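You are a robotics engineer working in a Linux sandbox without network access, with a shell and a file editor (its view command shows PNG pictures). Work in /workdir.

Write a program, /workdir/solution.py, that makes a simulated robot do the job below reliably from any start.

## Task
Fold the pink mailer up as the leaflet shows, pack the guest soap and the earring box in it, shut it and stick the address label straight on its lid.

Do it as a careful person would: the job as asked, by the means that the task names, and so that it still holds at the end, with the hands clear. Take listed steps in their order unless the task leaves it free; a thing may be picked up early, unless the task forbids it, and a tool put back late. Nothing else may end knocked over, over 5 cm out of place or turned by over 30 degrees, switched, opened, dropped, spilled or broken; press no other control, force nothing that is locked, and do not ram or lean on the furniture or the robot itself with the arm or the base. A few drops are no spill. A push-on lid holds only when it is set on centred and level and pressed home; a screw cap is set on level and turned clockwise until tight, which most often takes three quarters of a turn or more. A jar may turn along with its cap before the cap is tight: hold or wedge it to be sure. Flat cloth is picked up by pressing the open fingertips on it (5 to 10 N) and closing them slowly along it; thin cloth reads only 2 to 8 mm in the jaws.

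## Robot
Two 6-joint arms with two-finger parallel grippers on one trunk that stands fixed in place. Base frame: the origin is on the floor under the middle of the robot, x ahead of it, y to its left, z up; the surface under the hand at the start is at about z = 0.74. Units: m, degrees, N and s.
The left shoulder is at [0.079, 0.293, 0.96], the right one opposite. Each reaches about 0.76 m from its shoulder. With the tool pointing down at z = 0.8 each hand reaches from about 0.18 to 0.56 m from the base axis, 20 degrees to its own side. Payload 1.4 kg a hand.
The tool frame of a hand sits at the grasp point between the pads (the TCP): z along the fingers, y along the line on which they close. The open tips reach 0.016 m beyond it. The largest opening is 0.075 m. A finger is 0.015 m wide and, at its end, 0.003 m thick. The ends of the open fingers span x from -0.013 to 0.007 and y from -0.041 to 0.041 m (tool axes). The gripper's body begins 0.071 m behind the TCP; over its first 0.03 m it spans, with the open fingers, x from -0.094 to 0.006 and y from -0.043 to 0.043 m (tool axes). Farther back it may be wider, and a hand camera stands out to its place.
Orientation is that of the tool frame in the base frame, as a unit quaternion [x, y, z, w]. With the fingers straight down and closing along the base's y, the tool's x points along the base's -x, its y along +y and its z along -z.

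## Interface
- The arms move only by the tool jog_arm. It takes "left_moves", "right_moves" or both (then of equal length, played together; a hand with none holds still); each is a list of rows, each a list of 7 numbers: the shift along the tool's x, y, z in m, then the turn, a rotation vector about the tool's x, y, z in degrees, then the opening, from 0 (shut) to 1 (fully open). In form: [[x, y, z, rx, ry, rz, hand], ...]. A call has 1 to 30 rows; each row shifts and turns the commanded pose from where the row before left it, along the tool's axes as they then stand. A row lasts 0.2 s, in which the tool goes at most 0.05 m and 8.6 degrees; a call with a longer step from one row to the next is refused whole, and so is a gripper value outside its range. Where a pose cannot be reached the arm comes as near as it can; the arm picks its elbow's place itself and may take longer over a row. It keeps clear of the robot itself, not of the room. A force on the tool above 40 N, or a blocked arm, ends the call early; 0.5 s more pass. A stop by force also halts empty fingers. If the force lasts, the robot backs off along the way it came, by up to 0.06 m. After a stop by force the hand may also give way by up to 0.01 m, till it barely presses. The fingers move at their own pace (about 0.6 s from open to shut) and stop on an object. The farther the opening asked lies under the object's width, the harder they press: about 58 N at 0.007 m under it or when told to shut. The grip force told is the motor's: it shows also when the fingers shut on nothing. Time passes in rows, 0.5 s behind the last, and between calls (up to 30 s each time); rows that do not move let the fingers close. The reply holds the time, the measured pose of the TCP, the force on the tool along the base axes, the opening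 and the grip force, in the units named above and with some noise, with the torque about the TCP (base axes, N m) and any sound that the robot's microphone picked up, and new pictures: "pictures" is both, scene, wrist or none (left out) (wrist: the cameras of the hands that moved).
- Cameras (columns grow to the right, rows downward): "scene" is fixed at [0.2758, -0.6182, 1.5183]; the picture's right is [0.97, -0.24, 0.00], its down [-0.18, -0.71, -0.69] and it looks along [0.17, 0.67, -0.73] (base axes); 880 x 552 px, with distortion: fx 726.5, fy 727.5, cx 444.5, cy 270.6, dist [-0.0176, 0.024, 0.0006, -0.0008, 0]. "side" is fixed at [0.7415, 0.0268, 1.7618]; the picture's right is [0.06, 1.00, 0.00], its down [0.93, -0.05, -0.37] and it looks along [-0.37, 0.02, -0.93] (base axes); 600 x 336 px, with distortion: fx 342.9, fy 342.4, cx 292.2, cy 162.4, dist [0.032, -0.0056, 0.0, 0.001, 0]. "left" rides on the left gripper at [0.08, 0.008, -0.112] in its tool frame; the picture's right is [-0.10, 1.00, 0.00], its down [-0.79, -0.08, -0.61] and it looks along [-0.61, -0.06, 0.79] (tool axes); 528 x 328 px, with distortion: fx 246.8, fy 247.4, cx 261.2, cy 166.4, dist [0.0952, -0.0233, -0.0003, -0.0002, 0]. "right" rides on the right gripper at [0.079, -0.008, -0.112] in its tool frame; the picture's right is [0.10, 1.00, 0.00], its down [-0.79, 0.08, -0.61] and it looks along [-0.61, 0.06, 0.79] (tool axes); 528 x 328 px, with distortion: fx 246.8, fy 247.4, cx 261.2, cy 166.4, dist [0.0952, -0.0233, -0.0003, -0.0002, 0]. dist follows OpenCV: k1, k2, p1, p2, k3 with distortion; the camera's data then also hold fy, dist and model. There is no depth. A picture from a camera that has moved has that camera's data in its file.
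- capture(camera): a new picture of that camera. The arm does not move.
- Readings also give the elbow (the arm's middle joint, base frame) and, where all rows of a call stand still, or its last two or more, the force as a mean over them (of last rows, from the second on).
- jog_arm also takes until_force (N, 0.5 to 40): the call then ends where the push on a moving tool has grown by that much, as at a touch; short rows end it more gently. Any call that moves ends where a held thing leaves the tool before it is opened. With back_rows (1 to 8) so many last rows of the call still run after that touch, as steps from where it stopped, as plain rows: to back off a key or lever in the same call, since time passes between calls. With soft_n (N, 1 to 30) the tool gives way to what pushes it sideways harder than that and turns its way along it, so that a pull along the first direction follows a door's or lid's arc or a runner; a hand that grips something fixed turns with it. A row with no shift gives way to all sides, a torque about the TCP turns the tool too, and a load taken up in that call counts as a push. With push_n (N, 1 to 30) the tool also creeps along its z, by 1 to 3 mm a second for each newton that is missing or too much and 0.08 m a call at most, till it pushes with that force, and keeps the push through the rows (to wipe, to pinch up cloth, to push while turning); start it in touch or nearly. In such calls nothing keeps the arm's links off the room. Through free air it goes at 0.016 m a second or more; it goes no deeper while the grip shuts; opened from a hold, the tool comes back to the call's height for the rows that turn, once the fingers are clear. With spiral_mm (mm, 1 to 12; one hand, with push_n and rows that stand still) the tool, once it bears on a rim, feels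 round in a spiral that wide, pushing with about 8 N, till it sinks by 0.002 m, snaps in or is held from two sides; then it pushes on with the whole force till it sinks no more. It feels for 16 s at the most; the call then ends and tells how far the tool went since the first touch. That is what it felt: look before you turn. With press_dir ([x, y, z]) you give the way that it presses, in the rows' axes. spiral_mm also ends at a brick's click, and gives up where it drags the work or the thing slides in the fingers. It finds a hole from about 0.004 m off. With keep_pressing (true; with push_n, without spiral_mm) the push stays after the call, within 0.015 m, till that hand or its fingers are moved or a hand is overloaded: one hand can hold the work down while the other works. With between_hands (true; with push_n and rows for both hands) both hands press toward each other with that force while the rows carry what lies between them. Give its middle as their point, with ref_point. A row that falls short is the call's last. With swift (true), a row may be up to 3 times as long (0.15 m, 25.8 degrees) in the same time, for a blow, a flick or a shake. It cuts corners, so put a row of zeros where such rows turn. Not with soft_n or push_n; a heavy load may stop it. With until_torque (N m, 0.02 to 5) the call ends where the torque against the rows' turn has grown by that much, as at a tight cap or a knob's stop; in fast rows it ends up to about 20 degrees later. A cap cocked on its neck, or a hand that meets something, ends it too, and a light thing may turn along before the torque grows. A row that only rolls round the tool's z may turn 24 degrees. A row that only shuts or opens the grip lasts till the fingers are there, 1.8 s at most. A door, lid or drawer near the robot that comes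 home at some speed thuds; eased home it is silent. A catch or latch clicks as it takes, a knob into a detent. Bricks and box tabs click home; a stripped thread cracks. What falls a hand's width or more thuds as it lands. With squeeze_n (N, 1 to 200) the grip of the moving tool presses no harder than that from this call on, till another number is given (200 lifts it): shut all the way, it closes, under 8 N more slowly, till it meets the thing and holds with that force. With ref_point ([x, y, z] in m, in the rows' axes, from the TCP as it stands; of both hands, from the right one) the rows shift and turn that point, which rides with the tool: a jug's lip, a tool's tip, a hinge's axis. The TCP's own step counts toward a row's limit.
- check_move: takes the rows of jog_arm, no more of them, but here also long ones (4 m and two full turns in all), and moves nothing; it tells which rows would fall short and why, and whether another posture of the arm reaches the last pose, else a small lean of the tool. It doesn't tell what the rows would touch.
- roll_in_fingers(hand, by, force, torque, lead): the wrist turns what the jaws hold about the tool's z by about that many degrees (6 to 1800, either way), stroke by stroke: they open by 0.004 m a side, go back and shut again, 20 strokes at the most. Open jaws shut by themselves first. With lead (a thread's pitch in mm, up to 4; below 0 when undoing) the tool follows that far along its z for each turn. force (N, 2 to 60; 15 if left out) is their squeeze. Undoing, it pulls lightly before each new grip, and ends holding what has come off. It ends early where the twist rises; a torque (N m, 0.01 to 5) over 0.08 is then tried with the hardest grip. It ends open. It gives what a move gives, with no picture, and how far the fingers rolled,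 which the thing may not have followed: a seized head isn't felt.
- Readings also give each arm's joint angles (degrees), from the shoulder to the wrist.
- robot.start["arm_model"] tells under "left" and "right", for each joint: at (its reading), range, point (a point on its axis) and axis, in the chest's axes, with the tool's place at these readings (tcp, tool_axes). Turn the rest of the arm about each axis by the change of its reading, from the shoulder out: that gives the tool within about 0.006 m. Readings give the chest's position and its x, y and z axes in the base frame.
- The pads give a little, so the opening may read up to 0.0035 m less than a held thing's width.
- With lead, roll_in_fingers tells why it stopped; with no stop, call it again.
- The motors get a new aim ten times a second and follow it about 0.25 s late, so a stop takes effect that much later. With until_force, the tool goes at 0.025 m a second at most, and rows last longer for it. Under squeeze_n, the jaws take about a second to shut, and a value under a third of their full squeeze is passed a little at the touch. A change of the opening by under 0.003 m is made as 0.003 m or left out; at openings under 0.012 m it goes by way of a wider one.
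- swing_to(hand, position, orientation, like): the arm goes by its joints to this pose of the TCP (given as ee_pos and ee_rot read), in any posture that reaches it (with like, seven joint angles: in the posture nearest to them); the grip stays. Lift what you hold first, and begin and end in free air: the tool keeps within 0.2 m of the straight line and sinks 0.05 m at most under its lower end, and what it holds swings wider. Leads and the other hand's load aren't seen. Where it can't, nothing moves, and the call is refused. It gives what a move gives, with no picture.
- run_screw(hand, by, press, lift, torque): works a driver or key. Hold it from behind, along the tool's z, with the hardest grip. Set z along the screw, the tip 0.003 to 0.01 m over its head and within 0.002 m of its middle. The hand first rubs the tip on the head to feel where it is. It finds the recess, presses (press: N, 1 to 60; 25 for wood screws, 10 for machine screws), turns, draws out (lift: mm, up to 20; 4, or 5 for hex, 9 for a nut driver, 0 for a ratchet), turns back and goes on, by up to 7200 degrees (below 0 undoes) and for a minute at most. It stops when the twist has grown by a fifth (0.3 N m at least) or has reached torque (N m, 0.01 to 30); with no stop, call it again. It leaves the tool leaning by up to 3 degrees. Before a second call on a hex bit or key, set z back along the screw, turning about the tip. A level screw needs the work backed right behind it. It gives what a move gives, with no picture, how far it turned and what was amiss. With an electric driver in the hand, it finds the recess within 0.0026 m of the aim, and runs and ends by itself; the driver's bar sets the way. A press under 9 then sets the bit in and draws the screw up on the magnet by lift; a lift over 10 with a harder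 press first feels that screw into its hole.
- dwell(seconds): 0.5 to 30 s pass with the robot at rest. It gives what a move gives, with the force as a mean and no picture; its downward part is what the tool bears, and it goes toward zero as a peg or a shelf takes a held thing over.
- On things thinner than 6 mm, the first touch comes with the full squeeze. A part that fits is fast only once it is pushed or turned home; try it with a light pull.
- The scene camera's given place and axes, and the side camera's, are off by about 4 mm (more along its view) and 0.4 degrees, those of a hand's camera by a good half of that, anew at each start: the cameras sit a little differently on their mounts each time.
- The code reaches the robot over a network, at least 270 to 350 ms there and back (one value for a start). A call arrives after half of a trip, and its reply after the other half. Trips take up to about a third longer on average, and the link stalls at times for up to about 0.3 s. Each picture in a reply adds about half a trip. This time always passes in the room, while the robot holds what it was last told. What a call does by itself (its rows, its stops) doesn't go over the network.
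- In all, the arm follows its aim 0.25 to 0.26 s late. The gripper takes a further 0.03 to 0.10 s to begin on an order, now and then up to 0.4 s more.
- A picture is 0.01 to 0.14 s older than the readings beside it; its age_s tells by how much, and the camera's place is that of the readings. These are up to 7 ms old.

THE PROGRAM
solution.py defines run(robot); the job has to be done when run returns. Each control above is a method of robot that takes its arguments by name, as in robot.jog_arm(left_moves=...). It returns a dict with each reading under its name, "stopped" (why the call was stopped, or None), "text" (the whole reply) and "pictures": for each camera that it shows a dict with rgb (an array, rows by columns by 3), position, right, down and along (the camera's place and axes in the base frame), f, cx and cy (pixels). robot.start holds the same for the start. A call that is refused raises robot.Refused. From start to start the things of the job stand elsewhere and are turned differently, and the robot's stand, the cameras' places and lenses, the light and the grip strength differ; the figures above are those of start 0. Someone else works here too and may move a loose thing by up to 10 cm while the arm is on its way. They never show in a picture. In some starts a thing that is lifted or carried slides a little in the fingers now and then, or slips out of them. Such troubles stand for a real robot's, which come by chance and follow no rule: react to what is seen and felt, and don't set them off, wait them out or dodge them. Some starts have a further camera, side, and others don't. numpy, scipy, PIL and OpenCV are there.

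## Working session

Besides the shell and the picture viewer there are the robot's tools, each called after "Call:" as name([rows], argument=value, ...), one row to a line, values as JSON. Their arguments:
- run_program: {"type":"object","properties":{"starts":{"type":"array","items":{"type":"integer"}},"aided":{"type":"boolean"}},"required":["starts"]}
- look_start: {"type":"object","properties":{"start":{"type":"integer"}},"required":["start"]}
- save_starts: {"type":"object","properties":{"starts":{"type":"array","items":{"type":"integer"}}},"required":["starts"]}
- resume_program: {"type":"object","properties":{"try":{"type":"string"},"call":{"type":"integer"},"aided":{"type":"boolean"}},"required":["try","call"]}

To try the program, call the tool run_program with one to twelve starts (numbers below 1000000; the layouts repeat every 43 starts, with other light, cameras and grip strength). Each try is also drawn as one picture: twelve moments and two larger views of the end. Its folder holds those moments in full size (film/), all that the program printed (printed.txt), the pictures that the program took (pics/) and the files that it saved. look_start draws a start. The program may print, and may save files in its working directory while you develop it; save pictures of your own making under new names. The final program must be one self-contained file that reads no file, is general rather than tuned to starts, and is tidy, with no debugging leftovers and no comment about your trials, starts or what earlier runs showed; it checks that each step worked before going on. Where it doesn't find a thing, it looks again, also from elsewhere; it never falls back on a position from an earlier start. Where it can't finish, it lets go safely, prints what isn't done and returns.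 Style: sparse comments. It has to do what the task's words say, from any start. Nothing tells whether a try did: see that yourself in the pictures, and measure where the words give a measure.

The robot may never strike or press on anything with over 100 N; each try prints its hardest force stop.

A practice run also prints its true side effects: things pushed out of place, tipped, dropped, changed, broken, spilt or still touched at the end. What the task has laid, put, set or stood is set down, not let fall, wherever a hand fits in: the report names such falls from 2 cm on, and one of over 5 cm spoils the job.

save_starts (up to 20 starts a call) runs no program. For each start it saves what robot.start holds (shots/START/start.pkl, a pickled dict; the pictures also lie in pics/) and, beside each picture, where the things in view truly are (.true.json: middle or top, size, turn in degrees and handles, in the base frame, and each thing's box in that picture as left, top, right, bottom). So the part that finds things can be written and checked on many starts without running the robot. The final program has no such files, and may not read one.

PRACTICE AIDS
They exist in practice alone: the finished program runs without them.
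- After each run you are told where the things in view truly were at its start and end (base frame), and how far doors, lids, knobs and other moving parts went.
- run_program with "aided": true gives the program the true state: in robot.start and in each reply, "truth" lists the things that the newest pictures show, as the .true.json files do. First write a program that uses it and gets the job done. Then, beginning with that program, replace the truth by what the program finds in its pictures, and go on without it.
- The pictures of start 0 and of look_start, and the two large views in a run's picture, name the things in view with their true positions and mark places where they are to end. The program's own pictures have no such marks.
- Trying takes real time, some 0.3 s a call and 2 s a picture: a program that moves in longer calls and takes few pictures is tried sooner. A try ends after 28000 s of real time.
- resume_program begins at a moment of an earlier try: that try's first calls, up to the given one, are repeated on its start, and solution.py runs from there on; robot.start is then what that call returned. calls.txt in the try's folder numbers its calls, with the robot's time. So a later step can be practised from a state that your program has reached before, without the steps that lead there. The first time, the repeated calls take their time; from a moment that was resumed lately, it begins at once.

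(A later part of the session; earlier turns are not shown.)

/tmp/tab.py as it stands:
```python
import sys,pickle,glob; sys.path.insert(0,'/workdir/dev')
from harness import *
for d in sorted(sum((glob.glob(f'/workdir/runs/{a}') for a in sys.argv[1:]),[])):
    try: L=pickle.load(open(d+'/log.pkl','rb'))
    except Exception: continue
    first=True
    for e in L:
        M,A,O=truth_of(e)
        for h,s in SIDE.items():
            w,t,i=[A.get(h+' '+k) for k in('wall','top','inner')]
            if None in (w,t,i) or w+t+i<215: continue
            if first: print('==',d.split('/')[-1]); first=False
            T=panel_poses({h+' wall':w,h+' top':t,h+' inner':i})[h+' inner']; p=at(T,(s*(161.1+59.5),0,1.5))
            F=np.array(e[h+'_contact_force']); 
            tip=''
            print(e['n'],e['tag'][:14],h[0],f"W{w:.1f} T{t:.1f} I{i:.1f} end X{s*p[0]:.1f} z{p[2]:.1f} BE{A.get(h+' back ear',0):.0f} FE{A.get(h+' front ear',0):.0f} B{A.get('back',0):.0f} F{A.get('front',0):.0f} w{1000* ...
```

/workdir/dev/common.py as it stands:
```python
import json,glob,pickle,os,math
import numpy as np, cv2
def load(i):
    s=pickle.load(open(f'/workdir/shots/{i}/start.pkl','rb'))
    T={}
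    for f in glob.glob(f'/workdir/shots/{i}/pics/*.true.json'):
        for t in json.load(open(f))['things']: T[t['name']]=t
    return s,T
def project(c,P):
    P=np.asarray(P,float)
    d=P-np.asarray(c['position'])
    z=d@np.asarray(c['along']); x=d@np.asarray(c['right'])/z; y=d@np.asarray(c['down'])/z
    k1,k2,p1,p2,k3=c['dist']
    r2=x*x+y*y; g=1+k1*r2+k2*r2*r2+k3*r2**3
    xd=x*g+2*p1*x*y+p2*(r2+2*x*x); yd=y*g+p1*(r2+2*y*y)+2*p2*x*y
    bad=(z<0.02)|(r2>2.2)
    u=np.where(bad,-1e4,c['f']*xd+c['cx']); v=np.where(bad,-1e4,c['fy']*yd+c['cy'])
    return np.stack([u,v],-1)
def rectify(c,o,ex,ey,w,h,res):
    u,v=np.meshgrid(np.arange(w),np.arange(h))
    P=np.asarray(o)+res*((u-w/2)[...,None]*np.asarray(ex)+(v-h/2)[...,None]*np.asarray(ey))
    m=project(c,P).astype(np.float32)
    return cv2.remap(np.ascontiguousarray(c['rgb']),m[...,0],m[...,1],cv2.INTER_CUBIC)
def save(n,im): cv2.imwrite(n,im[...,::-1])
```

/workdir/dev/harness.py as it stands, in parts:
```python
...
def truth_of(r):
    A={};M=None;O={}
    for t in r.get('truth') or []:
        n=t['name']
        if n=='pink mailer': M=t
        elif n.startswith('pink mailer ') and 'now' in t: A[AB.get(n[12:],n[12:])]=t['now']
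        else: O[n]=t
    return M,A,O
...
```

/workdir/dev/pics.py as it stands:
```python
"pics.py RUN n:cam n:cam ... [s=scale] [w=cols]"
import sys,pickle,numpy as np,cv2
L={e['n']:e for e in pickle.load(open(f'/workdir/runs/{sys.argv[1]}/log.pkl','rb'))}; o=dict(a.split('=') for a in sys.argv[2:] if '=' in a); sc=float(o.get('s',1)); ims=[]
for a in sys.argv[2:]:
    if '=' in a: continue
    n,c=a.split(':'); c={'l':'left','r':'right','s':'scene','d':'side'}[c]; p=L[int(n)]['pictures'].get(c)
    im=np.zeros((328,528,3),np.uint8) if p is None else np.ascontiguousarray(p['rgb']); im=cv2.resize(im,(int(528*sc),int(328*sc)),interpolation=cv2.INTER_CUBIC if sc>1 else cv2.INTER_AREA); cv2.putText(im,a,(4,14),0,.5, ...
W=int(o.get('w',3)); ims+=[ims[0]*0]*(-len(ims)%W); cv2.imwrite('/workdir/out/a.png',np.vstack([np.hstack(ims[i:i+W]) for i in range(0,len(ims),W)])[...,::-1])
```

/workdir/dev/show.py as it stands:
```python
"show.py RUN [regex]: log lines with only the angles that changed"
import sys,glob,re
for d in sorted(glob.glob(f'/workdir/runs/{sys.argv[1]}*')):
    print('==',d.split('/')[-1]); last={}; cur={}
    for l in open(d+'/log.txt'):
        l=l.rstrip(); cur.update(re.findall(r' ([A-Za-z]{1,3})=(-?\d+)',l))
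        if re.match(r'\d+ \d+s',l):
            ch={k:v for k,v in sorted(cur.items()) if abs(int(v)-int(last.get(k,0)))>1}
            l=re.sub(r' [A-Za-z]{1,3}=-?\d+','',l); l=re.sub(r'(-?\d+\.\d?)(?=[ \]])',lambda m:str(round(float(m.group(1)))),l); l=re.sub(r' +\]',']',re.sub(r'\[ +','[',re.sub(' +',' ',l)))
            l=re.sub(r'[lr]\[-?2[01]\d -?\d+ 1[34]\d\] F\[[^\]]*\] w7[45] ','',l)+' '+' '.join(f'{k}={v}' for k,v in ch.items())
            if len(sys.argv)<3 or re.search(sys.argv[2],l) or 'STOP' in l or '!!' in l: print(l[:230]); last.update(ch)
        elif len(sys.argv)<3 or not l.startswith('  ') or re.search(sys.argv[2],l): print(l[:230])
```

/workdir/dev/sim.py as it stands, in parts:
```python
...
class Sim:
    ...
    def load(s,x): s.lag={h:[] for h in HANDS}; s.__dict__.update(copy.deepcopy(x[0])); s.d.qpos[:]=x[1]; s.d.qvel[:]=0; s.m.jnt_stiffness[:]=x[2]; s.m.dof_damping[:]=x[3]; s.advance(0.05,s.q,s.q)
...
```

Call:
run_program(starts=[21,4,13,36,25,18], aided=true)

```text
start 21: the program ran to its end; ended at 433 s after 143 calls; force stops 1, the hardest at 40 N; side effects: none; picture: runs/044_start21/film.png
truly, at the start (base frame, m): pink mailer middle [0.468, -0.017, 0.741], turned 65.0 degrees; guest soap middle [0.475, 0.299, 0.749], turned -138.0 degrees; pink mailer inside top [0.464, -0.015, 0.743], turned 65.0 degrees; earring box middle [0.361, 0.304, 0.749], turned -103.0 degrees; address label middle [0.596, -0.43, 0.815], turned -76.0 degrees; pink mailer left back ear middle [0.348, -0.085, 0.741], turned to 0.0 degrees (shut 90.0, open 0.0); pink mailer right lid wing middle [0.364, 0.146, 0.741], turned to 0.0 degrees (shut 90.0, open 0.0); pink mailer tuck flap middle [0.25, 0.083, 0.741], turned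 to -0.0 degrees (shut 90.0, open 0.0); pink mailer left lid wing middle [0.277, -0.044, 0.741], turned to 0.0 degrees (shut 90.0, open 0.0); pink mailer lid middle [0.32, 0.051, 0.741], turned to -0.0 degrees (shut 90.0, open 0.0); pink mailer left wall top middle [0.402, -0.16, 0.741], turned to -0.0 degrees (shut 90.0, open 0.0); pink mailer left outer wall middle [0.416, -0.129, 0.741], turned to -0.0 degrees (shut 90.0, open 0.0); pink mailer left inner wall middle [0.388, -0.19, 0.741], turned to -0.0 degrees (shut 90.0, open 0.0); pink mailer right back ear middle [0.441, 0.119, 0.741], turned to 0.0 degrees (shut 90.0, open 0.0); pink mailer back wall middle [0.393, 0.018, 0.741], turned to -0.0 degrees (shut 90.0, open 0.0); pink mailer left front ear middle [0.494, -0.153, 0.741], turned to -0.0 degrees (shut 90.0, open 0.0)
truly, at the end (base frame, m): pink mailer middle [0.344, -0.06, 0.78], turned -80.0 degrees; guest soap middle [0.475, 0.299, 0.749], turned -138.0 degrees; pink mailer inside top [0.347, -0.059, 0.778], turned -80.0 degrees; earring box middle [0.361, 0.304, 0.749], turned -103.0 degrees; address label middle [0.596, -0.43, 0.815], turned -76.0 degrees; pink mailer right front ear middle [0.36, -0.149, 0.832], turned to 86.8 degrees (shut 90.0, open 0.0); pink mailer right wall top middle [0.405, -0.181, 0.814], turned to 37.3 degrees (shut 90.0, open 0.0); pink mailer right inner wall middle [0.41, -0.152, 0.823], turned to 71.2 degrees (shut 90.0, open 0.0); pink mailer right outer wall middle [0.381, -0.167, 0.796], turned to 52.0 degrees (shut 90.0, open 0.0); pink mailer left wall top middle [0.356, 0.079, 0.813], turned to 33.7 degrees (shut 90.0, open 0.0); pink mailer right back ear middle [0.423, -0.14, 0.764], turned to 81.5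 degrees (shut 90.0, open 0.0); pink mailer front wall middle [0.325, -0.063, 0.845], turned to 72.0 degrees (shut 90.0, open 0.0); pink mailer left inner wall middle [0.372, 0.055, 0.823], turned to 72.9 degrees (shut 90.0, open 0.0); pink mailer left outer wall middle [0.34, 0.055, 0.795], turned to 48.7 degrees (shut 90.0, open 0.0); pink mailer left front ear middle [0.327, 0.029, 0.832], turned to 89.0 degrees (shut 90.0, open 0.0); pink mailer left back ear middle [0.39, 0.04, 0.764], turned to 89.8 degrees (shut 90.0, open 0.0)
truly, parts that move: pink mailer left back ear turns from 90 (shut) to 0 (open) degrees: 0 at the start, 0 to 172 on the way, 89.8 at the end; pink mailer right lid wing turns from 90 (shut) to 0 (open) degrees: 0 at the start, 0 to 0.1 on the way, 0 at the end; pink mailer tuck flap turns from 90 (shut) to 0 (open) degrees: -0 at the start, -0 to -0 on the way, 0 at the end; pink mailer left lid wing turns from 90 (shut) to 0 (open) degrees: 0 at the start, -1.5 to 0.1 on the way, -1.4 at the end; pink mailer lid turns from 90 (shut) to 0 (open) degrees: -0 at the start, -1.1 to 0.5 on the way, -0.7 at the end; pink mailer left wall top turns from 90 (shut) to 0 (open) degrees: -0 at the start, -0 to 61.1 on the way, 33.7 at the end; pink mailer left outer wall turns from 90 (shut) to 0 (open) degrees: -0 at the start, -0 to 90.6 on the way, 48.7 at the end; pink mailer left inner wall turns from 90 (shut) to 0 (open) degrees: -0 at the start, -0 to 123.3 on the way, 72.9 at the end

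start 4: the program ran to its end; ended at 390 s after 127 calls; force stops 0; side effects: none; picture: runs/044_start4/film.png
truly, at the start (base frame, m): pink mailer middle [0.468, 0.057, 0.741], turned -105.0 degrees; guest soap middle [0.55, 0.389, 0.749], turned 145.0 degrees; pink mailer inside top [0.472, 0.056, 0.743], turned -105.0 degrees; earring box middle [0.404, 0.296, 0.749], turned -113.0 degrees; address label middle [0.543, -0.255, 0.815], turned -104.0 degrees; pink mailer left front ear middle [0.418, 0.186, 0.741], turned to -0.0 degrees (shut 90.0, open 0.0); pink mailer right front ear middle [0.362, -0.031, 0.741], turned to -0.0 degrees (shut 90.0, open 0.0); pink mailer front wall middle [0.389, 0.078, 0.741], turned to 0.0 degrees (shut 90.0, open 0.0); pink mailer left outer wall middle [0.499, 0.177, 0.741], turned to -0.0 degrees (shut 90.0, open 0.0); pink mailer left wall top middle [0.508, 0.21, 0.741], turned to -0.0 degrees (shut 90.0, open 0.0); pink mailer left inner wall middle [0.516, 0.242, 0.741], turned to -0.0 degrees (shut 90.0, open 0.0); pink mailer right inner wall middle [0.42, -0.127, 0.741], turned to -0.0 degrees (shut 90.0, open 0.0); pink mailer right wall top middle [0.429, -0.095, 0.741], turned to -0.0 degrees (shut 90.0, open 0.0); pink mailer right outer wall middle [0.437, -0.063, 0.741], turned to -0.0 degrees (shut 90.0, open 0.0); pink mailer left back ear middle [0.574, 0.146, 0.741], turned to 0.0 degrees (shut 90.0, open 0.0); pink mailer right back ear middle [0.518, -0.072, 0.741], turned to 0.0 degrees (shut 90.0, open 0.0)
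truly, at the end (base frame, m): pink mailer middle [0.35, -0.019, 0.779], turned -82.0 degrees; guest soap middle [0.55, 0.389, 0.749], turned 145.0 degrees; pink mailer inside top [0.354, -0.019, 0.777], turned -82.0 degrees; earring box middle [0.404, 0.296, 0.749], turned -113.0 degrees; address label middle [0.543, -0.255, 0.815], turned -104.0 degrees; pink mailer right wall top middle [0.405, -0.144, 0.814], turned to 38.0 degrees (shut 90.0, open 0.0); pink mailer right front ear middle [0.362, -0.11, 0.827], turned to 87.5 degrees (shut 90.0, open 0.0); pink mailer right inner wall middle [0.411, -0.115, 0.824], turned to 70.2 degrees (shut 90.0, open 0.0); pink mailer right outer wall middle [0.383, -0.128, 0.796], turned to 52.0 degrees (shut 90.0, open 0.0); pink mailer left wall top middle [0.368, 0.118, 0.813], turned to 34.5 degrees (shut 90.0, open 0.0); pink mailer left inner wall middle [0.384, 0.094, 0.824], turned to 69.4 degrees (shut 90.0, open 0.0); pink mailer right back ear middle [0.427, -0.104, 0.764], turned to 78.7 degrees (shut 90.0, open 0.0); pink mailer left outer wall middle [0.352, 0.095, 0.795], turned to 48.8 degrees (shut 90.0, open 0.0); pink mailer left front ear middle [0.338, 0.07, 0.827], turned to 89.4 degrees (shut 90.0, open 0.0); pink mailer front wall middle [0.332, -0.022, 0.841], turned to 78.2 degrees (shut 90.0, open 0.0); pink mailer left back ear middle [0.402, 0.078, 0.764], turned to 89.9 degrees (shut 90.0, open 0.0)
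truly, parts that move: pink mailer left front ear turns from 90 (shut) to 0 (open) degrees: -0 at the start, -44.3 to 172 on the way, 89.4 at the end; pink mailer right front ear turns from 90 (shut) to 0 (open) degrees: -0 at the start, -44.3 to 172 on the way, 87.5 at the end; pink mailer front wall turns from 90 (shut) to 0 (open) degrees: 0 at the start, 0 to 152.3 on the way, 78.2 at the end; pink mailer left outer wall turns from 90 (shut) to 0 (open) degrees: -0 at the start, -0 to 90.6 on the way, 48.8 at the end; pink mailer left wall top turns from 90 (shut) to 0 (open) degrees: -0 at the start, -0 to 62.2 on the way, 34.5 at the end; pink mailer left inner wall turns from 90 (shut) to 0 (open) degrees: -0 at the start, -0 to 123.2 on the way, 69.4 at the end; pink mailer right inner wall turns from 90 (shut) to 0 (open) degrees: -0 at the start, -0 to 120.7 on the way, 70.2 at the end; pink mailer right wall top turns from 90 (shut) to 0 (open) degrees: -0 at the start, -0 to 75.4 on the way, 38 at the end

start 13: the program ran to its end; ended at 393 s after 135 calls; force stops 1, the hardest at 40 N; side effects: none; picture: runs/044_start13/film.png
truly, at the start (base frame, m): pink mailer middle [0.351, 0.052, 0.741], turned -112.0 degrees; guest soap middle [0.466, 0.409, 0.749], turned 110.0 degrees; pink mailer inside top [0.354, 0.051, 0.743], turned -112.0 degrees; earring box middle [0.607, 0.202, 0.749], turned 167.0 degrees; address label middle [0.523, -0.252, 0.815], turned -118.0 degrees; pink mailer left front ear middle [0.317, 0.186, 0.741], turned to -0.0 degrees (shut 90.0, open 0.0); pink mailer left outer wall middle [0.396, 0.167, 0.741], turned to -0.0 degrees (shut 90.0, open 0.0); pink mailer left wall top middle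 [0.409, 0.199, 0.741], turned to -0.0 degrees (shut 90.0, open 0.0); pink mailer left inner wall middle [0.421, 0.23, 0.741], turned to -0.0 degrees (shut 90.0, open 0.0); pink mailer front wall middle [0.275, 0.082, 0.741], turned to 0.0 degrees (shut 90.0, open 0.0); pink mailer left back ear middle [0.467, 0.127, 0.741], turned to 0.0 degrees (shut 90.0, open 0.0); pink mailer right front ear middle [0.234, -0.023, 0.741], turned to -0.0 degrees (shut 90.0, open 0.0); pink mailer right outer wall middle [0.305, -0.063, 0.741], turned to -0.0 degrees (shut 90.0, open 0.0); pink mailer right wall top middle [0.292, -0.095, 0.741], turned to -0.0 degrees (shut 90.0, open 0.0); pink mailer right inner wall middle [0.28, -0.125, 0.741], turned to -0.0 degrees (shut 90.0, open 0.0); pink mailer back wall middle [0.427, 0.022, 0.741], turned to -0.0 degrees (shut 90.0, open 0.0)
truly, at the end (base frame, m): pink mailer middle [0.321, -0.032, 0.779], turned -82.0 degrees; guest soap middle [0.466, 0.409, 0.749], turned 110.0 degrees; earring box middle [0.607, 0.202, 0.749], turned 167.0 degrees; address label middle [0.523, -0.252, 0.815], turned -118.0 degrees; pink mailer right wall top middle [0.376, -0.157, 0.814], turned to 38.8 degrees (shut 90.0, open 0.0); pink mailer right front ear middle [0.333, -0.122, 0.828], turned to 87.5 degrees (shut 90.0, open 0.0); pink mailer right inner wall middle [0.382, -0.128, 0.824], turned to 69.0 degrees (shut 90.0, open 0.0); pink mailer right outer wall middle [0.353, -0.141, 0.796], turned to 51.9 degrees (shut 90.0, open 0.0); pink mailer left wall top middle [0.339, 0.106, 0.813], turned to 35.3 degrees (shut 90.0, open 0.0); pink mailer right back ear middle [0.397, -0.117, 0.764], turned to 79.9 degrees (shut 90.0, open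 0.0); pink mailer left inner wall middle [0.354, 0.081, 0.824], turned to 70.8 degrees (shut 90.0, open 0.0); pink mailer front wall middle [0.303, -0.035, 0.842], turned to 77.6 degrees (shut 90.0, open 0.0); pink mailer left outer wall middle [0.322, 0.083, 0.795], turned to 48.2 degrees (shut 90.0, open 0.0); pink mailer left front ear middle [0.309, 0.057, 0.828], turned to 88.2 degrees (shut 90.0, open 0.0); pink mailer left back ear middle [0.373, 0.066, 0.764], turned to 89.5 degrees (shut 90.0, open 0.0); pink mailer right lid wing middle [0.48, -0.116, 0.742], turned to 1.3 degrees (shut 90.0, open 0.0)
truly, parts that move: pink mailer left front ear turns from 90 (shut) to 0 (open) degrees: -0 at the start, -52.4 to 172 on the way, 88.2 at the end; pink mailer left outer wall turns from 90 (shut) to 0 (open) degrees: -0 at the start, -0 to 90.4 on the way, 48.2 at the end; pink mailer left wall top turns from 90 (shut) to 0 (open) degrees: -0 at the start, -0 to 66.5 on the way, 35.3 at the end; pink mailer left inner wall turns from 90 (shut) to 0 (open) degrees: -0 at the start, -0 to 120.6 on the way, 70.8 at the end; pink mailer front wall turns from 90 (shut) to 0 (open) degrees: 0 at the start, 0 to 154.4 on the way, 77.6 at the end; pink mailer left back ear turns from 90 (shut) to 0 (open) degrees: 0 at the start, 0 to 172 on the way, 89.5 at the end; pink mailer right front ear turns from 90 (shut) to 0 (open) degrees: -0 at the start, -52.4 to 172 on the way, 87.5 at the end; pink mailer right outer wall turns from 90 (shut) to 0 (open) degrees: -0 at the start, -0 to 90.7 on the way, 51.9 at the end

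start 36: the program ran to its end; ended at 421 s after 144 calls; force stops 0; side effects: none; picture: runs/044_start36/film.png
truly, at the start (base frame, m): pink mailer middle [0.528, -0.051, 0.741], turned 89.0 degrees; guest soap middle [0.411, 0.32, 0.749], turned -67.0 degrees; pink mailer inside top [0.524, -0.051, 0.743], turned 89.0 degrees; earring box middle [0.518, 0.415, 0.749], turned 90.0 degrees; address label middle [0.464, -0.361, 0.815], turned -124.0 degrees; pink mailer left lid wing middle [0.364, -0.153, 0.741], turned to 0.0 degrees (shut 90.0, open 0.0); pink mailer tuck flap middle [0.289, -0.047, 0.741], turned to -0.0 degrees (shut 90.0, open 0.0); pink mailer lid middle [0.366, -0.048, 0.741], turned to -0.0 degrees (shut 90.0, open 0.0); pink mailer left back ear middle [0.446, -0.162, 0.741], turned to 0.0 degrees (shut 90.0, open 0.0); pink mailer back wall middle [0.446, -0.05, 0.741], turned to -0.0 degrees (shut 90.0, open 0.0); pink mailer right lid wing middle [0.367, 0.056, 0.741], turned to 0.0 degrees (shut 90.0, open 0.0); pink mailer right back ear middle [0.45, 0.063, 0.741], turned to 0.0 degrees (shut 90.0, open 0.0); pink mailer left outer wall middle [0.526, -0.175, 0.741], turned to -0.0 degrees (shut 90.0, open 0.0); pink mailer left wall top middle [0.526, -0.209, 0.741], turned to -0.0 degrees (shut 90.0, open 0.0); pink mailer left inner wall middle [0.525, -0.242, 0.741], turned to -0.0 degrees (shut 90.0, open 0.0); pink mailer right inner wall middle [0.531, 0.14, 0.741], turned to -0.0 degrees (shut 90.0, open 0.0)
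truly, at the end (base frame, m): pink mailer middle [0.351, -0.034, 0.78], turned -82.0 degrees; guest soap middle [0.411, 0.32, 0.749], turned -67.0 degrees; pink mailer inside top [0.355, -0.033, 0.778], turned -82.0 degrees; earring box middle [0.518, 0.415, 0.749], turned 90.0 degrees; address label middle [0.464, -0.361, 0.815], turned -124.0 degrees; pink mailer right wall top middle [0.407, -0.159, 0.814], turned to 32.7 degrees (shut 90.0, open 0.0); pink mailer right front ear middle [0.362, -0.126, 0.836], turned to 83.3 degrees (shut 90.0, open 0.0); pink mailer right inner wall middle [0.415, -0.131, 0.824], turned to 72.8 degrees (shut 90.0, open 0.0); pink mailer right outer wall middle [0.385, -0.143, 0.796], turned to 51.1 degrees (shut 90.0, open 0.0); pink mailer left wall top middle [0.369, 0.104, 0.813], turned to 34.3 degrees (shut 90.0, open 0.0); pink mailer left inner wall middle [0.384, 0.079, 0.823], turned to 72.0 degrees (shut 90.0, open 0.0); pink mailer front wall middle [0.329, -0.037, 0.846], turned to 65.3 degrees (shut 90.0, open 0.0); pink mailer left outer wall middle [0.352, 0.081, 0.795], turned to 48.8 degrees (shut 90.0, open 0.0); pink mailer left front ear middle [0.336, 0.056, 0.836], turned to 86.3 degrees (shut 90.0, open 0.0); pink mailer left back ear middle [0.401, 0.064, 0.764], turned to 89.7 degrees (shut 90.0, open 0.0); pink mailer right lid wing middle [0.51, -0.116, 0.742], turned to 0.6 degrees (shut 90.0, open 0.0)
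truly, parts that move: pink mailer left lid wing turns from 90 (shut) to 0 (open) degrees: 0 at the start, 0 to 8 on the way, 8 at the end; pink mailer tuck flap turns from 90 (shut) to 0 (open) degrees: -0 at the start, -0 to 0.1 on the way, 0.1 at the end; pink mailer lid turns from 90 (shut) to 0 (open) degrees: -0 at the start, -1.4 to 0.4 on the way, -0.5 at the end; pink mailer left back ear turns from 90 (shut) to 0 (open) degrees: 0 at the start, 0 to 172 on the way, 89.7 at the end; pink mailer back wall turns from 90 (shut) to 0 (open) degrees: -0 at the start, -0 to 90.5 on the way, 77.7 at the end; pink mailer right lid wing turns from 90 (shut) to 0 (open) degrees: 0 at the start, 0 to 0.6 on the way, 0.6 at the end; pink mailer right back ear turns from 90 (shut) to 0 (open) degrees: 0 at the start, 0 to 172 on the way, 79.3 at the end; pink mailer left outer wall turns from 90 (shut) to 0 (open) degrees: -0 at the start, -0 to 90.5 on the way, 48.8 at the end

start 25: the program ran to its end; ended at 387 s after 132 calls; force stops 0; side effects: none; picture: runs/044_start25/film.png
truly, at the start (base frame, m): pink mailer middle [0.292, 0.095, 0.741], turned -88.0 degrees; guest soap middle [0.449, 0.282, 0.749], turned -14.0 degrees; pink mailer inside top [0.296, 0.095, 0.743], turned -88.0 degrees; earring box middle [0.393, 0.404, 0.749], turned 20.0 degrees; address label middle [0.536, -0.273, 0.815], turned -125.0 degrees; pink mailer right outer wall middle [0.295, -0.029, 0.741], turned to -0.0 degrees (shut 90.0, open 0.0); pink mailer right wall top middle [0.296, -0.063, 0.741], turned to -0.0 degrees (shut 90.0, open 0.0); pink mailer right front ear middle [0.214, -0.02, 0.741], turned to -0.0 degrees (shut 90.0, open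 0.0); pink mailer right inner wall middle [0.297, -0.096, 0.741], turned to -0.0 degrees (shut 90.0, open 0.0); pink mailer right back ear middle [0.375, -0.015, 0.741], turned to 0.0 degrees (shut 90.0, open 0.0); pink mailer front wall middle [0.21, 0.093, 0.741], turned to 0.0 degrees (shut 90.0, open 0.0); pink mailer back wall middle [0.374, 0.097, 0.741], turned to -0.0 degrees (shut 90.0, open 0.0); pink mailer left inner wall middle [0.286, 0.286, 0.741], turned to -0.0 degrees (shut 90.0, open 0.0); pink mailer right lid wing middle [0.457, -0.005, 0.741], turned to 0.0 degrees (shut 90.0, open 0.0); pink mailer left wall top middle [0.287, 0.253, 0.741], turned to -0.0 degrees (shut 90.0, open 0.0); pink mailer left outer wall middle [0.288, 0.219, 0.741], turned to -0.0 degrees (shut 90.0, open 0.0)
truly, at the end (base frame, m): pink mailer middle [0.345, -0.028, 0.779], turned -83.0 degrees; guest soap middle [0.449, 0.282, 0.749], turned -14.0 degrees; earring box middle [0.393, 0.404, 0.749], turned 20.0 degrees; address label middle [0.536, -0.273, 0.815], turned -125.0 degrees; pink mailer right wall top middle [0.398, -0.153, 0.814], turned to 39.0 degrees (shut 90.0, open 0.0); pink mailer right front ear middle [0.356, -0.118, 0.827], turned to 87.4 degrees (shut 90.0, open 0.0); pink mailer right inner wall middle [0.404, -0.124, 0.824], turned to 69.2 degrees (shut 90.0, open 0.0); pink mailer right outer wall middle [0.376, -0.137, 0.795], turned to 51.7 degrees (shut 90.0, open 0.0); pink mailer left wall top middle [0.362, 0.111, 0.812], turned to 35.9 degrees (shut 90.0, open 0.0); pink mailer left inner wall middle [0.377, 0.086, 0.823], turned to 71.3 degrees (shut 90.0, open 0.0); pink mailer right back ear middle [0.421, -0.113, 0.764],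 turned to 78.4 degrees (shut 90.0, open 0.0); pink mailer left outer wall middle [0.346, 0.088, 0.794], turned to 47.4 degrees (shut 90.0, open 0.0); pink mailer front wall middle [0.326, -0.03, 0.841], turned to 77.6 degrees (shut 90.0, open 0.0); pink mailer left front ear middle [0.332, 0.063, 0.827], turned to 86.9 degrees (shut 90.0, open 0.0); pink mailer left back ear middle [0.398, 0.07, 0.764], turned to 89.7 degrees (shut 90.0, open 0.0); pink mailer left lid wing middle [0.477, 0.095, 0.742], turned to 1.2 degrees (shut 90.0, open 0.0)
truly, parts that move: pink mailer right outer wall turns from 90 (shut) to 0 (open) degrees: -0 at the start, -0 to 90.7 on the way, 51.7 at the end; pink mailer right wall top turns from 90 (shut) to 0 (open) degrees: -0 at the start, -0 to 77.2 on the way, 39 at the end; pink mailer right front ear turns from 90 (shut) to 0 (open) degrees: -0 at the start, -43.2 to 172 on the way, 87.4 at the end; pink mailer right inner wall turns from 90 (shut) to 0 (open) degrees: -0 at the start, -0.1 to 121 on the way, 69.2 at the end; pink mailer right back ear turns from 90 (shut) to 0 (open) degrees: 0 at the start, 0 to 172 on the way, 78.4 at the end; pink mailer front wall turns from 90 (shut) to 0 (open) degrees: 0 at the start, 0 to 152.1 on the way, 77.6 at the end; pink mailer back wall turns from 90 (shut) to 0 (open) degrees: -0 at the start, -0 to 91.6 on the way, 77.9 at the end; pink mailer left inner wall turns from 90 (shut) to 0 (open) degrees: -0 at the start, -0 to 121.7 on the way, 71.3 at the end

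start 18: the program ran to its end; ended at 435 s after 150 calls; force stops 1, the hardest at 40 N; side effects: none; picture: runs/044_start18/film.png
truly, at the start (base frame, m): pink mailer middle [0.361, -0.016, 0.741], turned -96.0 degrees; guest soap middle [0.591, 0.206, 0.749], turned 6.0 degrees; pink mailer inside top [0.365, -0.017, 0.743], turned -96.0 degrees; earring box middle [0.331, 0.255, 0.749], turned -107.0 degrees; address label middle [0.414, -0.447, 0.815], turned -123.0 degrees; pink mailer right outer wall middle [0.348, -0.14, 0.741], turned to -0.0 degrees (shut 90.0, open 0.0); pink mailer left front ear middle [0.293, 0.104, 0.741], turned to -0.0 degrees (shut 90.0, open 0.0); pink mailer right front ear middle [0.269, -0.12, 0.741], turned to -0.0 degrees (shut 90.0, open 0.0); pink mailer right wall top middle [0.344, -0.173, 0.741], turned to -0.0 degrees (shut 90.0, open 0.0); pink mailer left outer wall middle [0.374, 0.107, 0.741], turned to -0.0 degrees (shut 90.0, open 0.0); pink mailer right inner wall middle [0.341, -0.206, 0.741], turned to -0.0 degrees (shut 90.0, open 0.0); pink mailer left wall top middle [0.378, 0.141, 0.741], turned to -0.0 degrees (shut 90.0, open 0.0); pink mailer front wall middle [0.28, -0.008, 0.741], turned to 0.0 degrees (shut 90.0, open 0.0); pink mailer left inner wall middle [0.381, 0.174, 0.741], turned to -0.0 degrees (shut 90.0, open 0.0); pink mailer right back ear middle [0.429, -0.137, 0.741], turned to 0.0 degrees (shut 90.0, open 0.0); pink mailer left back ear middle [0.453, 0.087, 0.741], turned to 0.0 degrees (shut 90.0, open 0.0)
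truly, at the end (base frame, m): pink mailer middle [0.342, -0.014, 0.78], turned -81.0 degrees; guest soap middle [0.591, 0.206, 0.749], turned 6.0 degrees; pink mailer inside top [0.346, -0.014, 0.778], turned -81.0 degrees; earring box middle [0.33, 0.255, 0.749], turned -107.0 degrees; address label middle [0.414, -0.447, 0.815], turned -123.0 degrees; pink mailer right wall top middle [0.398, -0.143, 0.812], turned to 33.7 degrees (shut 90.0, open 0.0); pink mailer right front ear middle [0.354, -0.106, 0.836], turned to 84.6 degrees (shut 90.0, open 0.0); pink mailer right inner wall middle [0.406, -0.116, 0.823], turned to 72.4 degrees (shut 90.0, open 0.0); pink mailer right outer wall middle [0.376, -0.125, 0.795], turned to 46.2 degrees (shut 90.0, open 0.0); pink mailer left wall top middle [0.357, 0.124, 0.813], turned to 33.5 degrees (shut 90.0, open 0.0); pink mailer left inner wall middle [0.373, 0.099, 0.823], turned to 72.8 degrees (shut 90.0, open 0.0); pink mailer left outer wall middle [0.341, 0.101, 0.795], turned to 48.7 degrees (shut 90.0, open 0.0); pink mailer left front ear middle [0.325, 0.075, 0.836], turned to 88.4 degrees (shut 90.0, open 0.0); pink mailer front wall middle [0.32, -0.018, 0.845], turned to 65.5 degrees (shut 90.0, open 0.0); pink mailer left back ear middle [0.391, 0.085, 0.764], turned to 89.9 degrees (shut 90.0, open 0.0); pink mailer left lid wing middle [0.47, 0.111, 0.742], turned to 1.3 degrees (shut 90.0, open 0.0)
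truly, parts that move: pink mailer right outer wall turns from 90 (shut) to 0 (open) degrees: -0 at the start, -0 to 90.5 on the way, 46.2 at the end; pink mailer left front ear turns from 90 (shut) to 0 (open) degrees: -0 at the start, -32.9 to 172 on the way, 88.4 at the end; pink mailer right front ear turns from 90 (shut) to 0 (open) degrees: -0 at the start, -32.9 to 172 on the way, 84.6 at the end; pink mailer right wall top turns from 90 (shut) to 0 (open) degrees: -0 at the start, -0 to 66.9 on the way, 33.7 at the end; pink mailer left outer wall turns from 90 (shut) to 0 (open) degrees: -0 at the start, -0 to 90.5 on the way, 48.7 at the end; pink mailer right inner wall turns from 90 (shut) to 0 (open) degrees: -0 at the start, -0 to 123.3 on the way, 72.4 at the end; pink mailer left wall top turns from 90 (shut) to 0 (open) degrees: -0 at the start, -0 to 59 on the way, 33.5 at the end; pink mailer front wall turns from 90 (shut) to 0 (open) degrees: 0 at the start, 0 to 149.2 on the way, 65.5 at the end
```

```bash
cd /workdir; python /tmp/tab.py '044_start4' | grep -v 'let_go\|walls:' | cut -c1-130 | head -50; python dev/show.py 044_start4 'roll_side|lock_side' | cut -c1-170 | head -24
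```

```text
== 044_start4
81 roll_side:392 l W90.6 T31.8 I119.0 end X60.5 z16.0 BE95 FE91 B0 F0 w36.9 g1 Fz3 
82 roll_side:393 l W90.5 T56.1 I123.2 end X86.9 z6.7 BE90 FE90 B0 F0 w8.3 g52 Fz1 
83 lock_side:404 l W90.4 T58.3 I121.2 end X87.0 z6.5 BE90 FE90 B0 F0 w8.6 g21 Fz12 
84 lock_side:408 l W90.4 T59.6 I120.0 end X87.0 z6.4 BE90 FE90 B0 F0 w11.7 g22 Fz15 
85 lock_side:408 l W90.4 T60.3 I119.3 end X86.9 z6.3 BE90 FE90 B0 F0 w17.0 g23 Fz18 
86 lock_side:408 l W90.4 T60.7 I119.0 end X87.0 z6.3 BE90 FE90 B0 F0 w22.6 g20 Fz15 
87 lock_side:414 l W90.4 T58.7 I120.9 end X87.0 z6.5 BE90 FE90 B0 F0 w8.3 g57 Fz6 
88 lock:28 l W90.5 T57.0 I122.4 end X86.9 z6.7 BE90 FE90 B0 F0 w8.3 g60 Fz-0 
89 lock_side:404 l W90.4 T58.9 I120.6 end X86.9 z6.5 BE90 FE90 B0 F0 w8.7 g21 Fz13 
90 lock_side:408 l W90.4 T60.4 I119.2 end X86.9 z6.3 BE90 FE90 B0 F0 w11.7 g24 Fz16 
91 lock_side:408 l W90.4 T61.6 I118.1 end X87.0 z6.2 BE90 FE90 B0 F0 w17.2 g20 Fz15 
92 lock_side:408 l W90.4 T62.2 I117.5 end X86.9 z6.1 BE90 FE90 B0 F0 w23.0 g25 Fz14 
93 lock_side:414 l W90.4 T59.0 I120.6 end X87.0 z6.5 BE90 FE90 B0 F0 w8.3 g58 Fz4 
94 lock:30 l W90.4 T59.6 I119.9 end X86.9 z6.4 BE90 FE90 B0 F0 w8.9 g11 Fz6 
95 lock:30 l W90.4 T60.3 I119.3 end X86.9 z6.3 BE90 FE90 B0 F0 w9.0 g10 Fz13 
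96 lock:30 l W90.4 T60.6 I119.0 end X86.9 z6.3 BE90 FE90 B0 F0 w9.2 g6 Fz10 
97 lock:31 l W90.4 T60.8 I118.9 end X87.0 z6.3 BE90 FE90 B0 F0 w8.4 g60 Fz18 
100 roll_side:385 l W90.4 T61.1 I118.6 end X87.0 z6.2 BE90 FE90 B91 F80 w8.3 g60 Fz16 
101 roll_side:389 l W90.4 T61.1 I118.6 end X87.0 z6.2 BE90 FE90 B0 F0 w8.3 g60 Fz16 
102 roll_side:392 l W90.4 T61.1 I118.6 end X87.0 z6.2 BE90 FE90 B0 F80 w8.3 g60 Fz16 
102 roll_side:392 r W89.4 T75.4 I74.9 end X57.4 z12.9 BE92 FE92 B0 F80 w37.3 g1 Fz2 
103 roll_side:393 l W90.4 T61.2 I118.5 end X87.0 z6.2 BE90 FE90 B0 F80 w8.3 g60 Fz4 
103 roll_side:393 r W90.2 T65.0 I114.5 end X86.6 z5.9 BE90 FE90 B0 F80 w9.5 g1 Fz0 
104 roll_side:393 l W90.4 T61.4 I118.3 end X87.0 z6.2 BE90 FE90 B0 F80 w8.3 g60 Fz5 
104 roll_side:393 r W90.2 T65.0 I114.9 end X87.0 z5.9 BE90 FE90 B0 F80 w8.3 g56 Fz-2 
107 lock_side:404 r W90.2 T64.1 I115.7 end X87.0 z5.9 BE90 FE90 B87 F80 w8.7 g20 Fz7 
108 lock_side:408 r W90.4 T66.7 I113.2 end X86.9 z5.6 BE90 FE90 B84 F80 w10.8 g18 Fz11 
109 lock_side:408 r W90.4 T69.2 I110.8 end X86.9 z5.4 BE90 FE90 B84 F81 w15.4 g21 Fz12 
110 lock_side:408 r W90.4 T70.5 I109.6 end X87.0 z5.2 BE90 FE90 B84 F81 w20.8 g22 Fz14 
111 lock_side:414 r W90.4 T58.9 I120.7 end X87.0 z6.5 BE90 FE90 B84 F81 w8.3 g57 Fz2 
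112 lock:28 r W90.4 T59.7 I119.9 end X87.0 z6.4 BE90 FE90 B79 F81 w8.3 g60 Fz-1 
113 lock_side:404 r W90.4 T60.2 I119.4 end X86.9 z6.3 BE90 FE90 B79 F81 w8.7 g21 Fz6 
114 lock_side:408 r W90.4 T61.4 I118.3 end X87.0 z6.2 BE90 FE90 B79 F81 w10.6 g24 Fz10 
115 lock_side:408 r W90.4 T62.8 I116.9 end X86.9 z6.1 BE90 FE90 B80 F81 w15.2 g20 Fz12 
116 lock_side:408 r W90.4 T64.1 I115.6 end X86.8 z5.9 BE90 FE90 B80 F81 w20.0 g20 Fz11 
117 lock_side:414 r W90.4 T59.3 I120.3 end X87.0 z6.4 BE90 FE90 B80 F81 w8.3 g56 Fz1 
118 lock:30 r W90.4 T60.3 I119.3 end X86.9 z6.3 BE90 FE90 B80 F81 w9.0 g10 Fz4 
119 lock:30 r W90.4 T61.1 I118.5 end X86.9 z6.2 BE90 FE90 B80 F81 w9.0 g10 Fz12 
120 lock:30 r W90.3 T63.0 I116.8 end X87.0 z6.1 BE90 FE90 B80 F81 w9.0 g10 Fz15 
121 lock:31 r W90.2 T62.9 I116.9 end X87.0 z6.1 BE90 FE90 B80 F81 w8.3 g60 Fz14 
== 044_start4
79 262s roll_side:385 l[-196 -7 50] F[-1 -1 2] w0 M(-1,-5,-1) B=92 F=78 LBE=91 LFE=90 LW=34 RBE=90 RFE=95 RW=34
80 267s roll_side:389 l[-83 -8 60] F[-3 -3 3] w70 M(2,-6,0) LI=40 LT=33 LW=90 LWg=-5
81 270s roll_side:392 l[-74 -2 19] F[-1 -3 3] w37 M(2,-6,0) LBE=95 LI=119
82 273s roll_side:393 l[-88 -2 17] F[1 -1 1] w8 M(2,-6,0) LBE=90 LI=123 LT=56
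83 275s lock_side:404 l[-89 -4 15] F[-1 -5 12] w9 M(2,-6,0) LI=121 LT=58
84 277s lock_side:408 l[-90 -6 14] F[-3 -2 15] w12 M(2,-6,0) LT=60
85 279s lock_side:408 l[-92 -5 14] F[-5 -5 18] w17 M(2,-6,0) LI=119
86 281s lock_side:408 l[-93 -5 13] F[-4 -1 15] w23 M(2,-6,0) 
87 284s lock_side:414 l[-89 -2 13] F[3 4 6] w8 M(2,-6,0) LI=121
89 289s lock_side:404 l[-88 -3 12] F[-1 -3 13] w9 M(2,-5,0) 
90 291s lock_side:408 l[-90 -5 12] F[-3 2 16] w12 M(2,-5,0) LI=119
91 293s lock_side:408 l[-92 -4 11] F[-4 -6 15] w17 M(2,-5,0) LT=62
92 295s lock_side:408 l[-93 -4 11] F[-7 -5 14] w23 M(2,-5,0) 
93 298s lock_side:414 l[-88 -2 11] F[0 -2 4] w8 M(2,-5,0) LI=121 LT=59
100 316s roll_side:385 r[195 -11 52] F[0 0 2] w0 M(-1,-5,-1) F=80 L=-2 LI=119 LT=61 LWg=-1
101 320s roll_side:389 r[80 -11 56] F[3 -3 5] w70 M(-1,-6,-1) RBE=92 RI=12 RT=62 RW=90
102 325s roll_side:392 r[74 -4 20] F[0 2 2] w37 M(-2,-5,-1) RFE=92 RI=75 RT=75
103 328s roll_side:393 r[87 -6 15] F[0 0 0] w10 M(-2,-5,-1) STOP row 4 (right hand): the held thing left the tool; the commanded RBE=90 RFE=90 RI=114 RT=65
104 330s roll_side:393 r[89 -4 16] F[0 -1 -2] w8 M(-2,-5,-1) 
107 338s lock_side:404 r[88 -7 14] F[-3 3 7] w9 M(-1,-5,-1) B=87 LI=70 LT=35 LW=52 RI=116
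108 340s lock_side:408 r[86 -8 13] F[3 1 11] w11 M(-6,-6,0) B=84 RI=113 RT=67
109 342s lock_side:408 r[83 -7 13] F[3 1 12] w15 M(-11,-5,1) RI=111 RT=69
110 344s lock_side:408 r[84 -6 13] F[2 1 13] w21 M(-12,-5,1) 
```

```bash
cd /workdir && cat > /tmp/sw.py <<'E'
import sys,pickle,glob; sys.path.insert(0,'/workdir/dev')
from harness import *
for d in sorted(sum((glob.glob(f'/workdir/runs/{a}') for a in sys.argv[1:]),[])):
    try: L=pickle.load(open(d+'/log.pkl','rb'))
    except Exception: continue
    R=[e for e in L if e['tag'].startswith('roll_side')]; k=0; line=''
    for e in R:
        h='left' if 'left_moves' in e['kw'] else 'right'; M,A,O=truth_of(e); g=lambda n:f"{A[n]:.0f}" if n in A else f"({e['A'].get(n,0):.0f})"
        if A.get(h+' wall',0)<70: 
            if line: print(line)
            line=f"{d.split('/')[-1][:3]}_{d.split('start')[1]:2} {h[0]} B{g('back')} F{g('front')}"
        else: line+=f" | T{g(h+' top')} I{g(h+' inner')} B{g('back')} F{g('front')} Wg{g(h+' wing')} L{g('lid')} FE{g(h+' front ear')} BE{g(h+' back ear')}"
    if line: print(line)
E
python /tmp/sw.py '025*' '026*' '027*' '043*' '044*' | cut -c1-190
```

```text
025_13 l B90 F(0) | T52 I25 B90 F(0) Wg0 L(0) FE0 BE91 | T98 I53 B91 F(0) Wg-1 L(0) FE0 BE90 | T86 I79 B91 F(0) Wg-1 L(0) FE0 BE90
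025_13 l B91 F(0)
025_18 l B89 F83 | T64 I17 B89 F(83) Wg0 L(0) FE94 BE93 | T90 I65 B(89) F84 Wg(0) L(0) FE92 BE90 | T78 I89 B(89) F84 Wg(0) L(0) FE92 BE90
025_18 l B(89) F(84)
025_20 l B89 F(0) | T58 I18 B90 F(0) Wg0 L(-0) FE0 BE94 | T100 I50 B90 F(0) Wg-0 L(-0) FE0 BE93 | T95 I66 B90 F(0) Wg-0 L(-0) FE0 BE91
025_20 l B90 F(0)
026_18 l B89 F83 | T61 I19 B(89) F(83) Wg0 L(0) FE94 BE91 | T90 I62 B89 F83 Wg(0) L(0) FE90 BE91 | T70 I110 B89 F(83) Wg0 L(0) FE90 BE90
026_18 r B81 F84 | T49 I32 B(81) F84 Wg0 L(0) FE110 BE103 | T78 I75 B81 F84 Wg(0) L(0) FE90 BE89 | T69 I111 B81 F84 Wg(0) L(0) FE90 BE90
027_18 l B89 F83 | T62 I18 B(89) F(83) Wg0 L(0) FE94 BE92 | T90 I62 B(89) F83 Wg(0) L(0) FE90 BE92 | T69 I111 B89 F(83) Wg(0) L(0) FE90 BE90
043_0  l B91 F(77) | T64 I12 B(91) F(77) Wg0 L(-2) FE96 BE98 | T65 I89 B(91) F(77) Wg(0) L(-2) FE93 BE92 | T62 I117 B(91) F(77) Wg(0) L(-2) FE90 BE90 | T61 I119 B(91) F(77) Wg(0) L(-2) FE90 
043_0  r B89 F80 | T51 I12 B(89) F(80) Wg0 L(-2) FE94 BE95 | T77 I64 B(89) F(80) Wg0 L(-2) FE95 BE96 | T68 I112 B(89) F(80) Wg0 L(-2) FE90 BE90
043_21 l B87 F77 | T50 I5 B(87) F(77) Wg-5 L(0) FE96 BE127 | T66 I94 B(87) F(77) Wg(-5) L(0) FE89 BE91 | T67 I113 B(87) F(77) Wg(-5) L(0) FE90 BE90
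043_21 r B86 F81 | T67 I11 B(86) F(81) Wg0 L(-2) FE98 BE109 | T80 I72 B(86) F81 Wg(0) L(-2) FE93 BE92 | T68 I112 B(86) F81 Wg(0) L(-2) FE90 BE90
043_25 l B93 F78 | T43 I12 B(93) F(78) Wg-8 L(-5) FE93 BE109 | T66 I96 B(93) F78 Wg(-8) L(-5) FE89 BE92 | T66 I114 B91 F(78) Wg(-8) L(-5) FE90 BE90
043_25 r B91 F81 | T63 I10 B(91) F81 Wg0 L(-2) FE95 BE104 | T79 I72 B90 F81 Wg(0) L(-2) FE93 BE92 | T68 I112 B(90) F81 Wg0 L(-2) FE90 BE90
043_4  l B92 F(78) | T53 I21 B(92) F(78) Wg-4 L(0) FE94 BE104 | T59 I96 B(92) F(78) Wg(-4) L(0) FE94 BE99 | T60 I120 B(92) F(78) Wg(-4) L(0) FE90 BE90
043_4  r B91 F80 | T69 I10 B(91) F(80) Wg0 L(-2) FE96 BE104 | T76 I76 B(91) F80 Wg(0) L(-2) FE89 BE92 | T68 I112 B(91) F80 Wg(0) L(-2) FE90 BE90
044_13 l B91 F(77) | T48 I23 B(91) F(77) Wg0 L(0) FE91 BE90 | T66 I85 B(91) F(77) Wg(0) L(0) FE92 BE90 | T66 I114 B(91) F(77) Wg(0) L(0) FE90 BE90
044_13 r B90 F80 | T68 I10 B(90) F(80) Wg-1 L(0) FE95 BE101 | T77 I77 B(90) F80 Wg(-1) L(0) FE90 BE92 | T67 I113 B(90) F80 Wg(-1) L(0) FE90 BE90 | T68 I112 B(90) F81 Wg(-1) L(0) FE90 BE90
044_18 l B90 F(71) | T59 I12 B(90) F(71) Wg0 L(0) FE96 BE90 | T58 I94 B(90) F(71) Wg(0) L(0) FE89 BE90 | T57 I122 B(90) F(71) Wg(0) L(0) FE90 BE90
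044_18 r B90 F65 | T62 I12 B(90) F(65) Wg0 L(-0) FE94 BE92 | T67 I83 B(90) F65 Wg(0) L(-0) FE88 BE92 | T64 I115 B(90) F(65) Wg1 L(-0) FE90 BE90
044_21 l B91 F73 | T60 I12 B(91) F(73) Wg-0 L(0) FE96 BE91 | T59 I90 B(91) F(73) Wg(-0) L(0) FE95 BE98 | T57 I123 B(91) F(73) Wg(-0) L(0) FE90 BE90
044_21 r B91 F79 | T59 I12 B(91) F(79) Wg0 L(-1) FE96 BE92 | T74 I75 B(91) F80 Wg(0) L(-1) FE92 BE92 | T69 I111 B(91) F80 Wg(0) L(-1) FE90 BE90
044_25 l B92 F78 | T53 I22 B(92) F(78) Wg-3 L(-4) FE92 BE91 | T60 I92 B(92) F78 Wg(-3) L(-4) FE94 BE95 | T60 I120 B91 F(78) Wg(-3) L(-4) FE90 BE90
044_25 r B89 F80 | T73 I9 B(89) F80 Wg-2 L(-1) FE95 BE100 | T77 I77 B89 F80 Wg(-2) L(-1) FE89 BE92 | T70 I110 B89 F81 Wg(-2) L(-1) FE89 BE90
044_36 l B90 F68 | T55 I12 B(90) F(68) Wg0 L(0) FE96 BE90 | T66 I85 B(90) F67 Wg(0) L(0) FE89 BE90 | T65 I114 B(90) F67 Wg(0) L(0) FE90 BE90
044_36 r B90 F65 | T49 I31 B(90) F(65) Wg0 L(-1) FE91 BE94 | T66 I86 B90 F65 Wg(0) L(-1) FE89 BE92 | T65 I115 B(90) F65 Wg0 L(-1) FE90 BE90
044_4  l B92 F(78) | T33 I40 B(92) F(78) Wg-5 L(0) FE90 BE92 | T32 I119 B(92) F(78) Wg(-5) L(0) FE91 BE95 | T56 I123 B(92) F(78) Wg(-5) L(0) FE90 BE90
044_4  r B91 F80 | T62 I12 B(91) F(80) Wg0 L(-2) FE95 BE92 | T75 I75 B(91) F80 Wg(0) L(-2) FE92 BE92 | T65 I114 B(91) F80 Wg(0) L(-2) FE90 BE90 | T65 I115 B(91) F80 Wg(0) L(-2) FE90 BE90
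```

```bash
cd /workdir && python dev/pics.py 044_start4 80:l 81:l 82:l 101:r 102:r 104:r w=3
```

```text
(no output)
```

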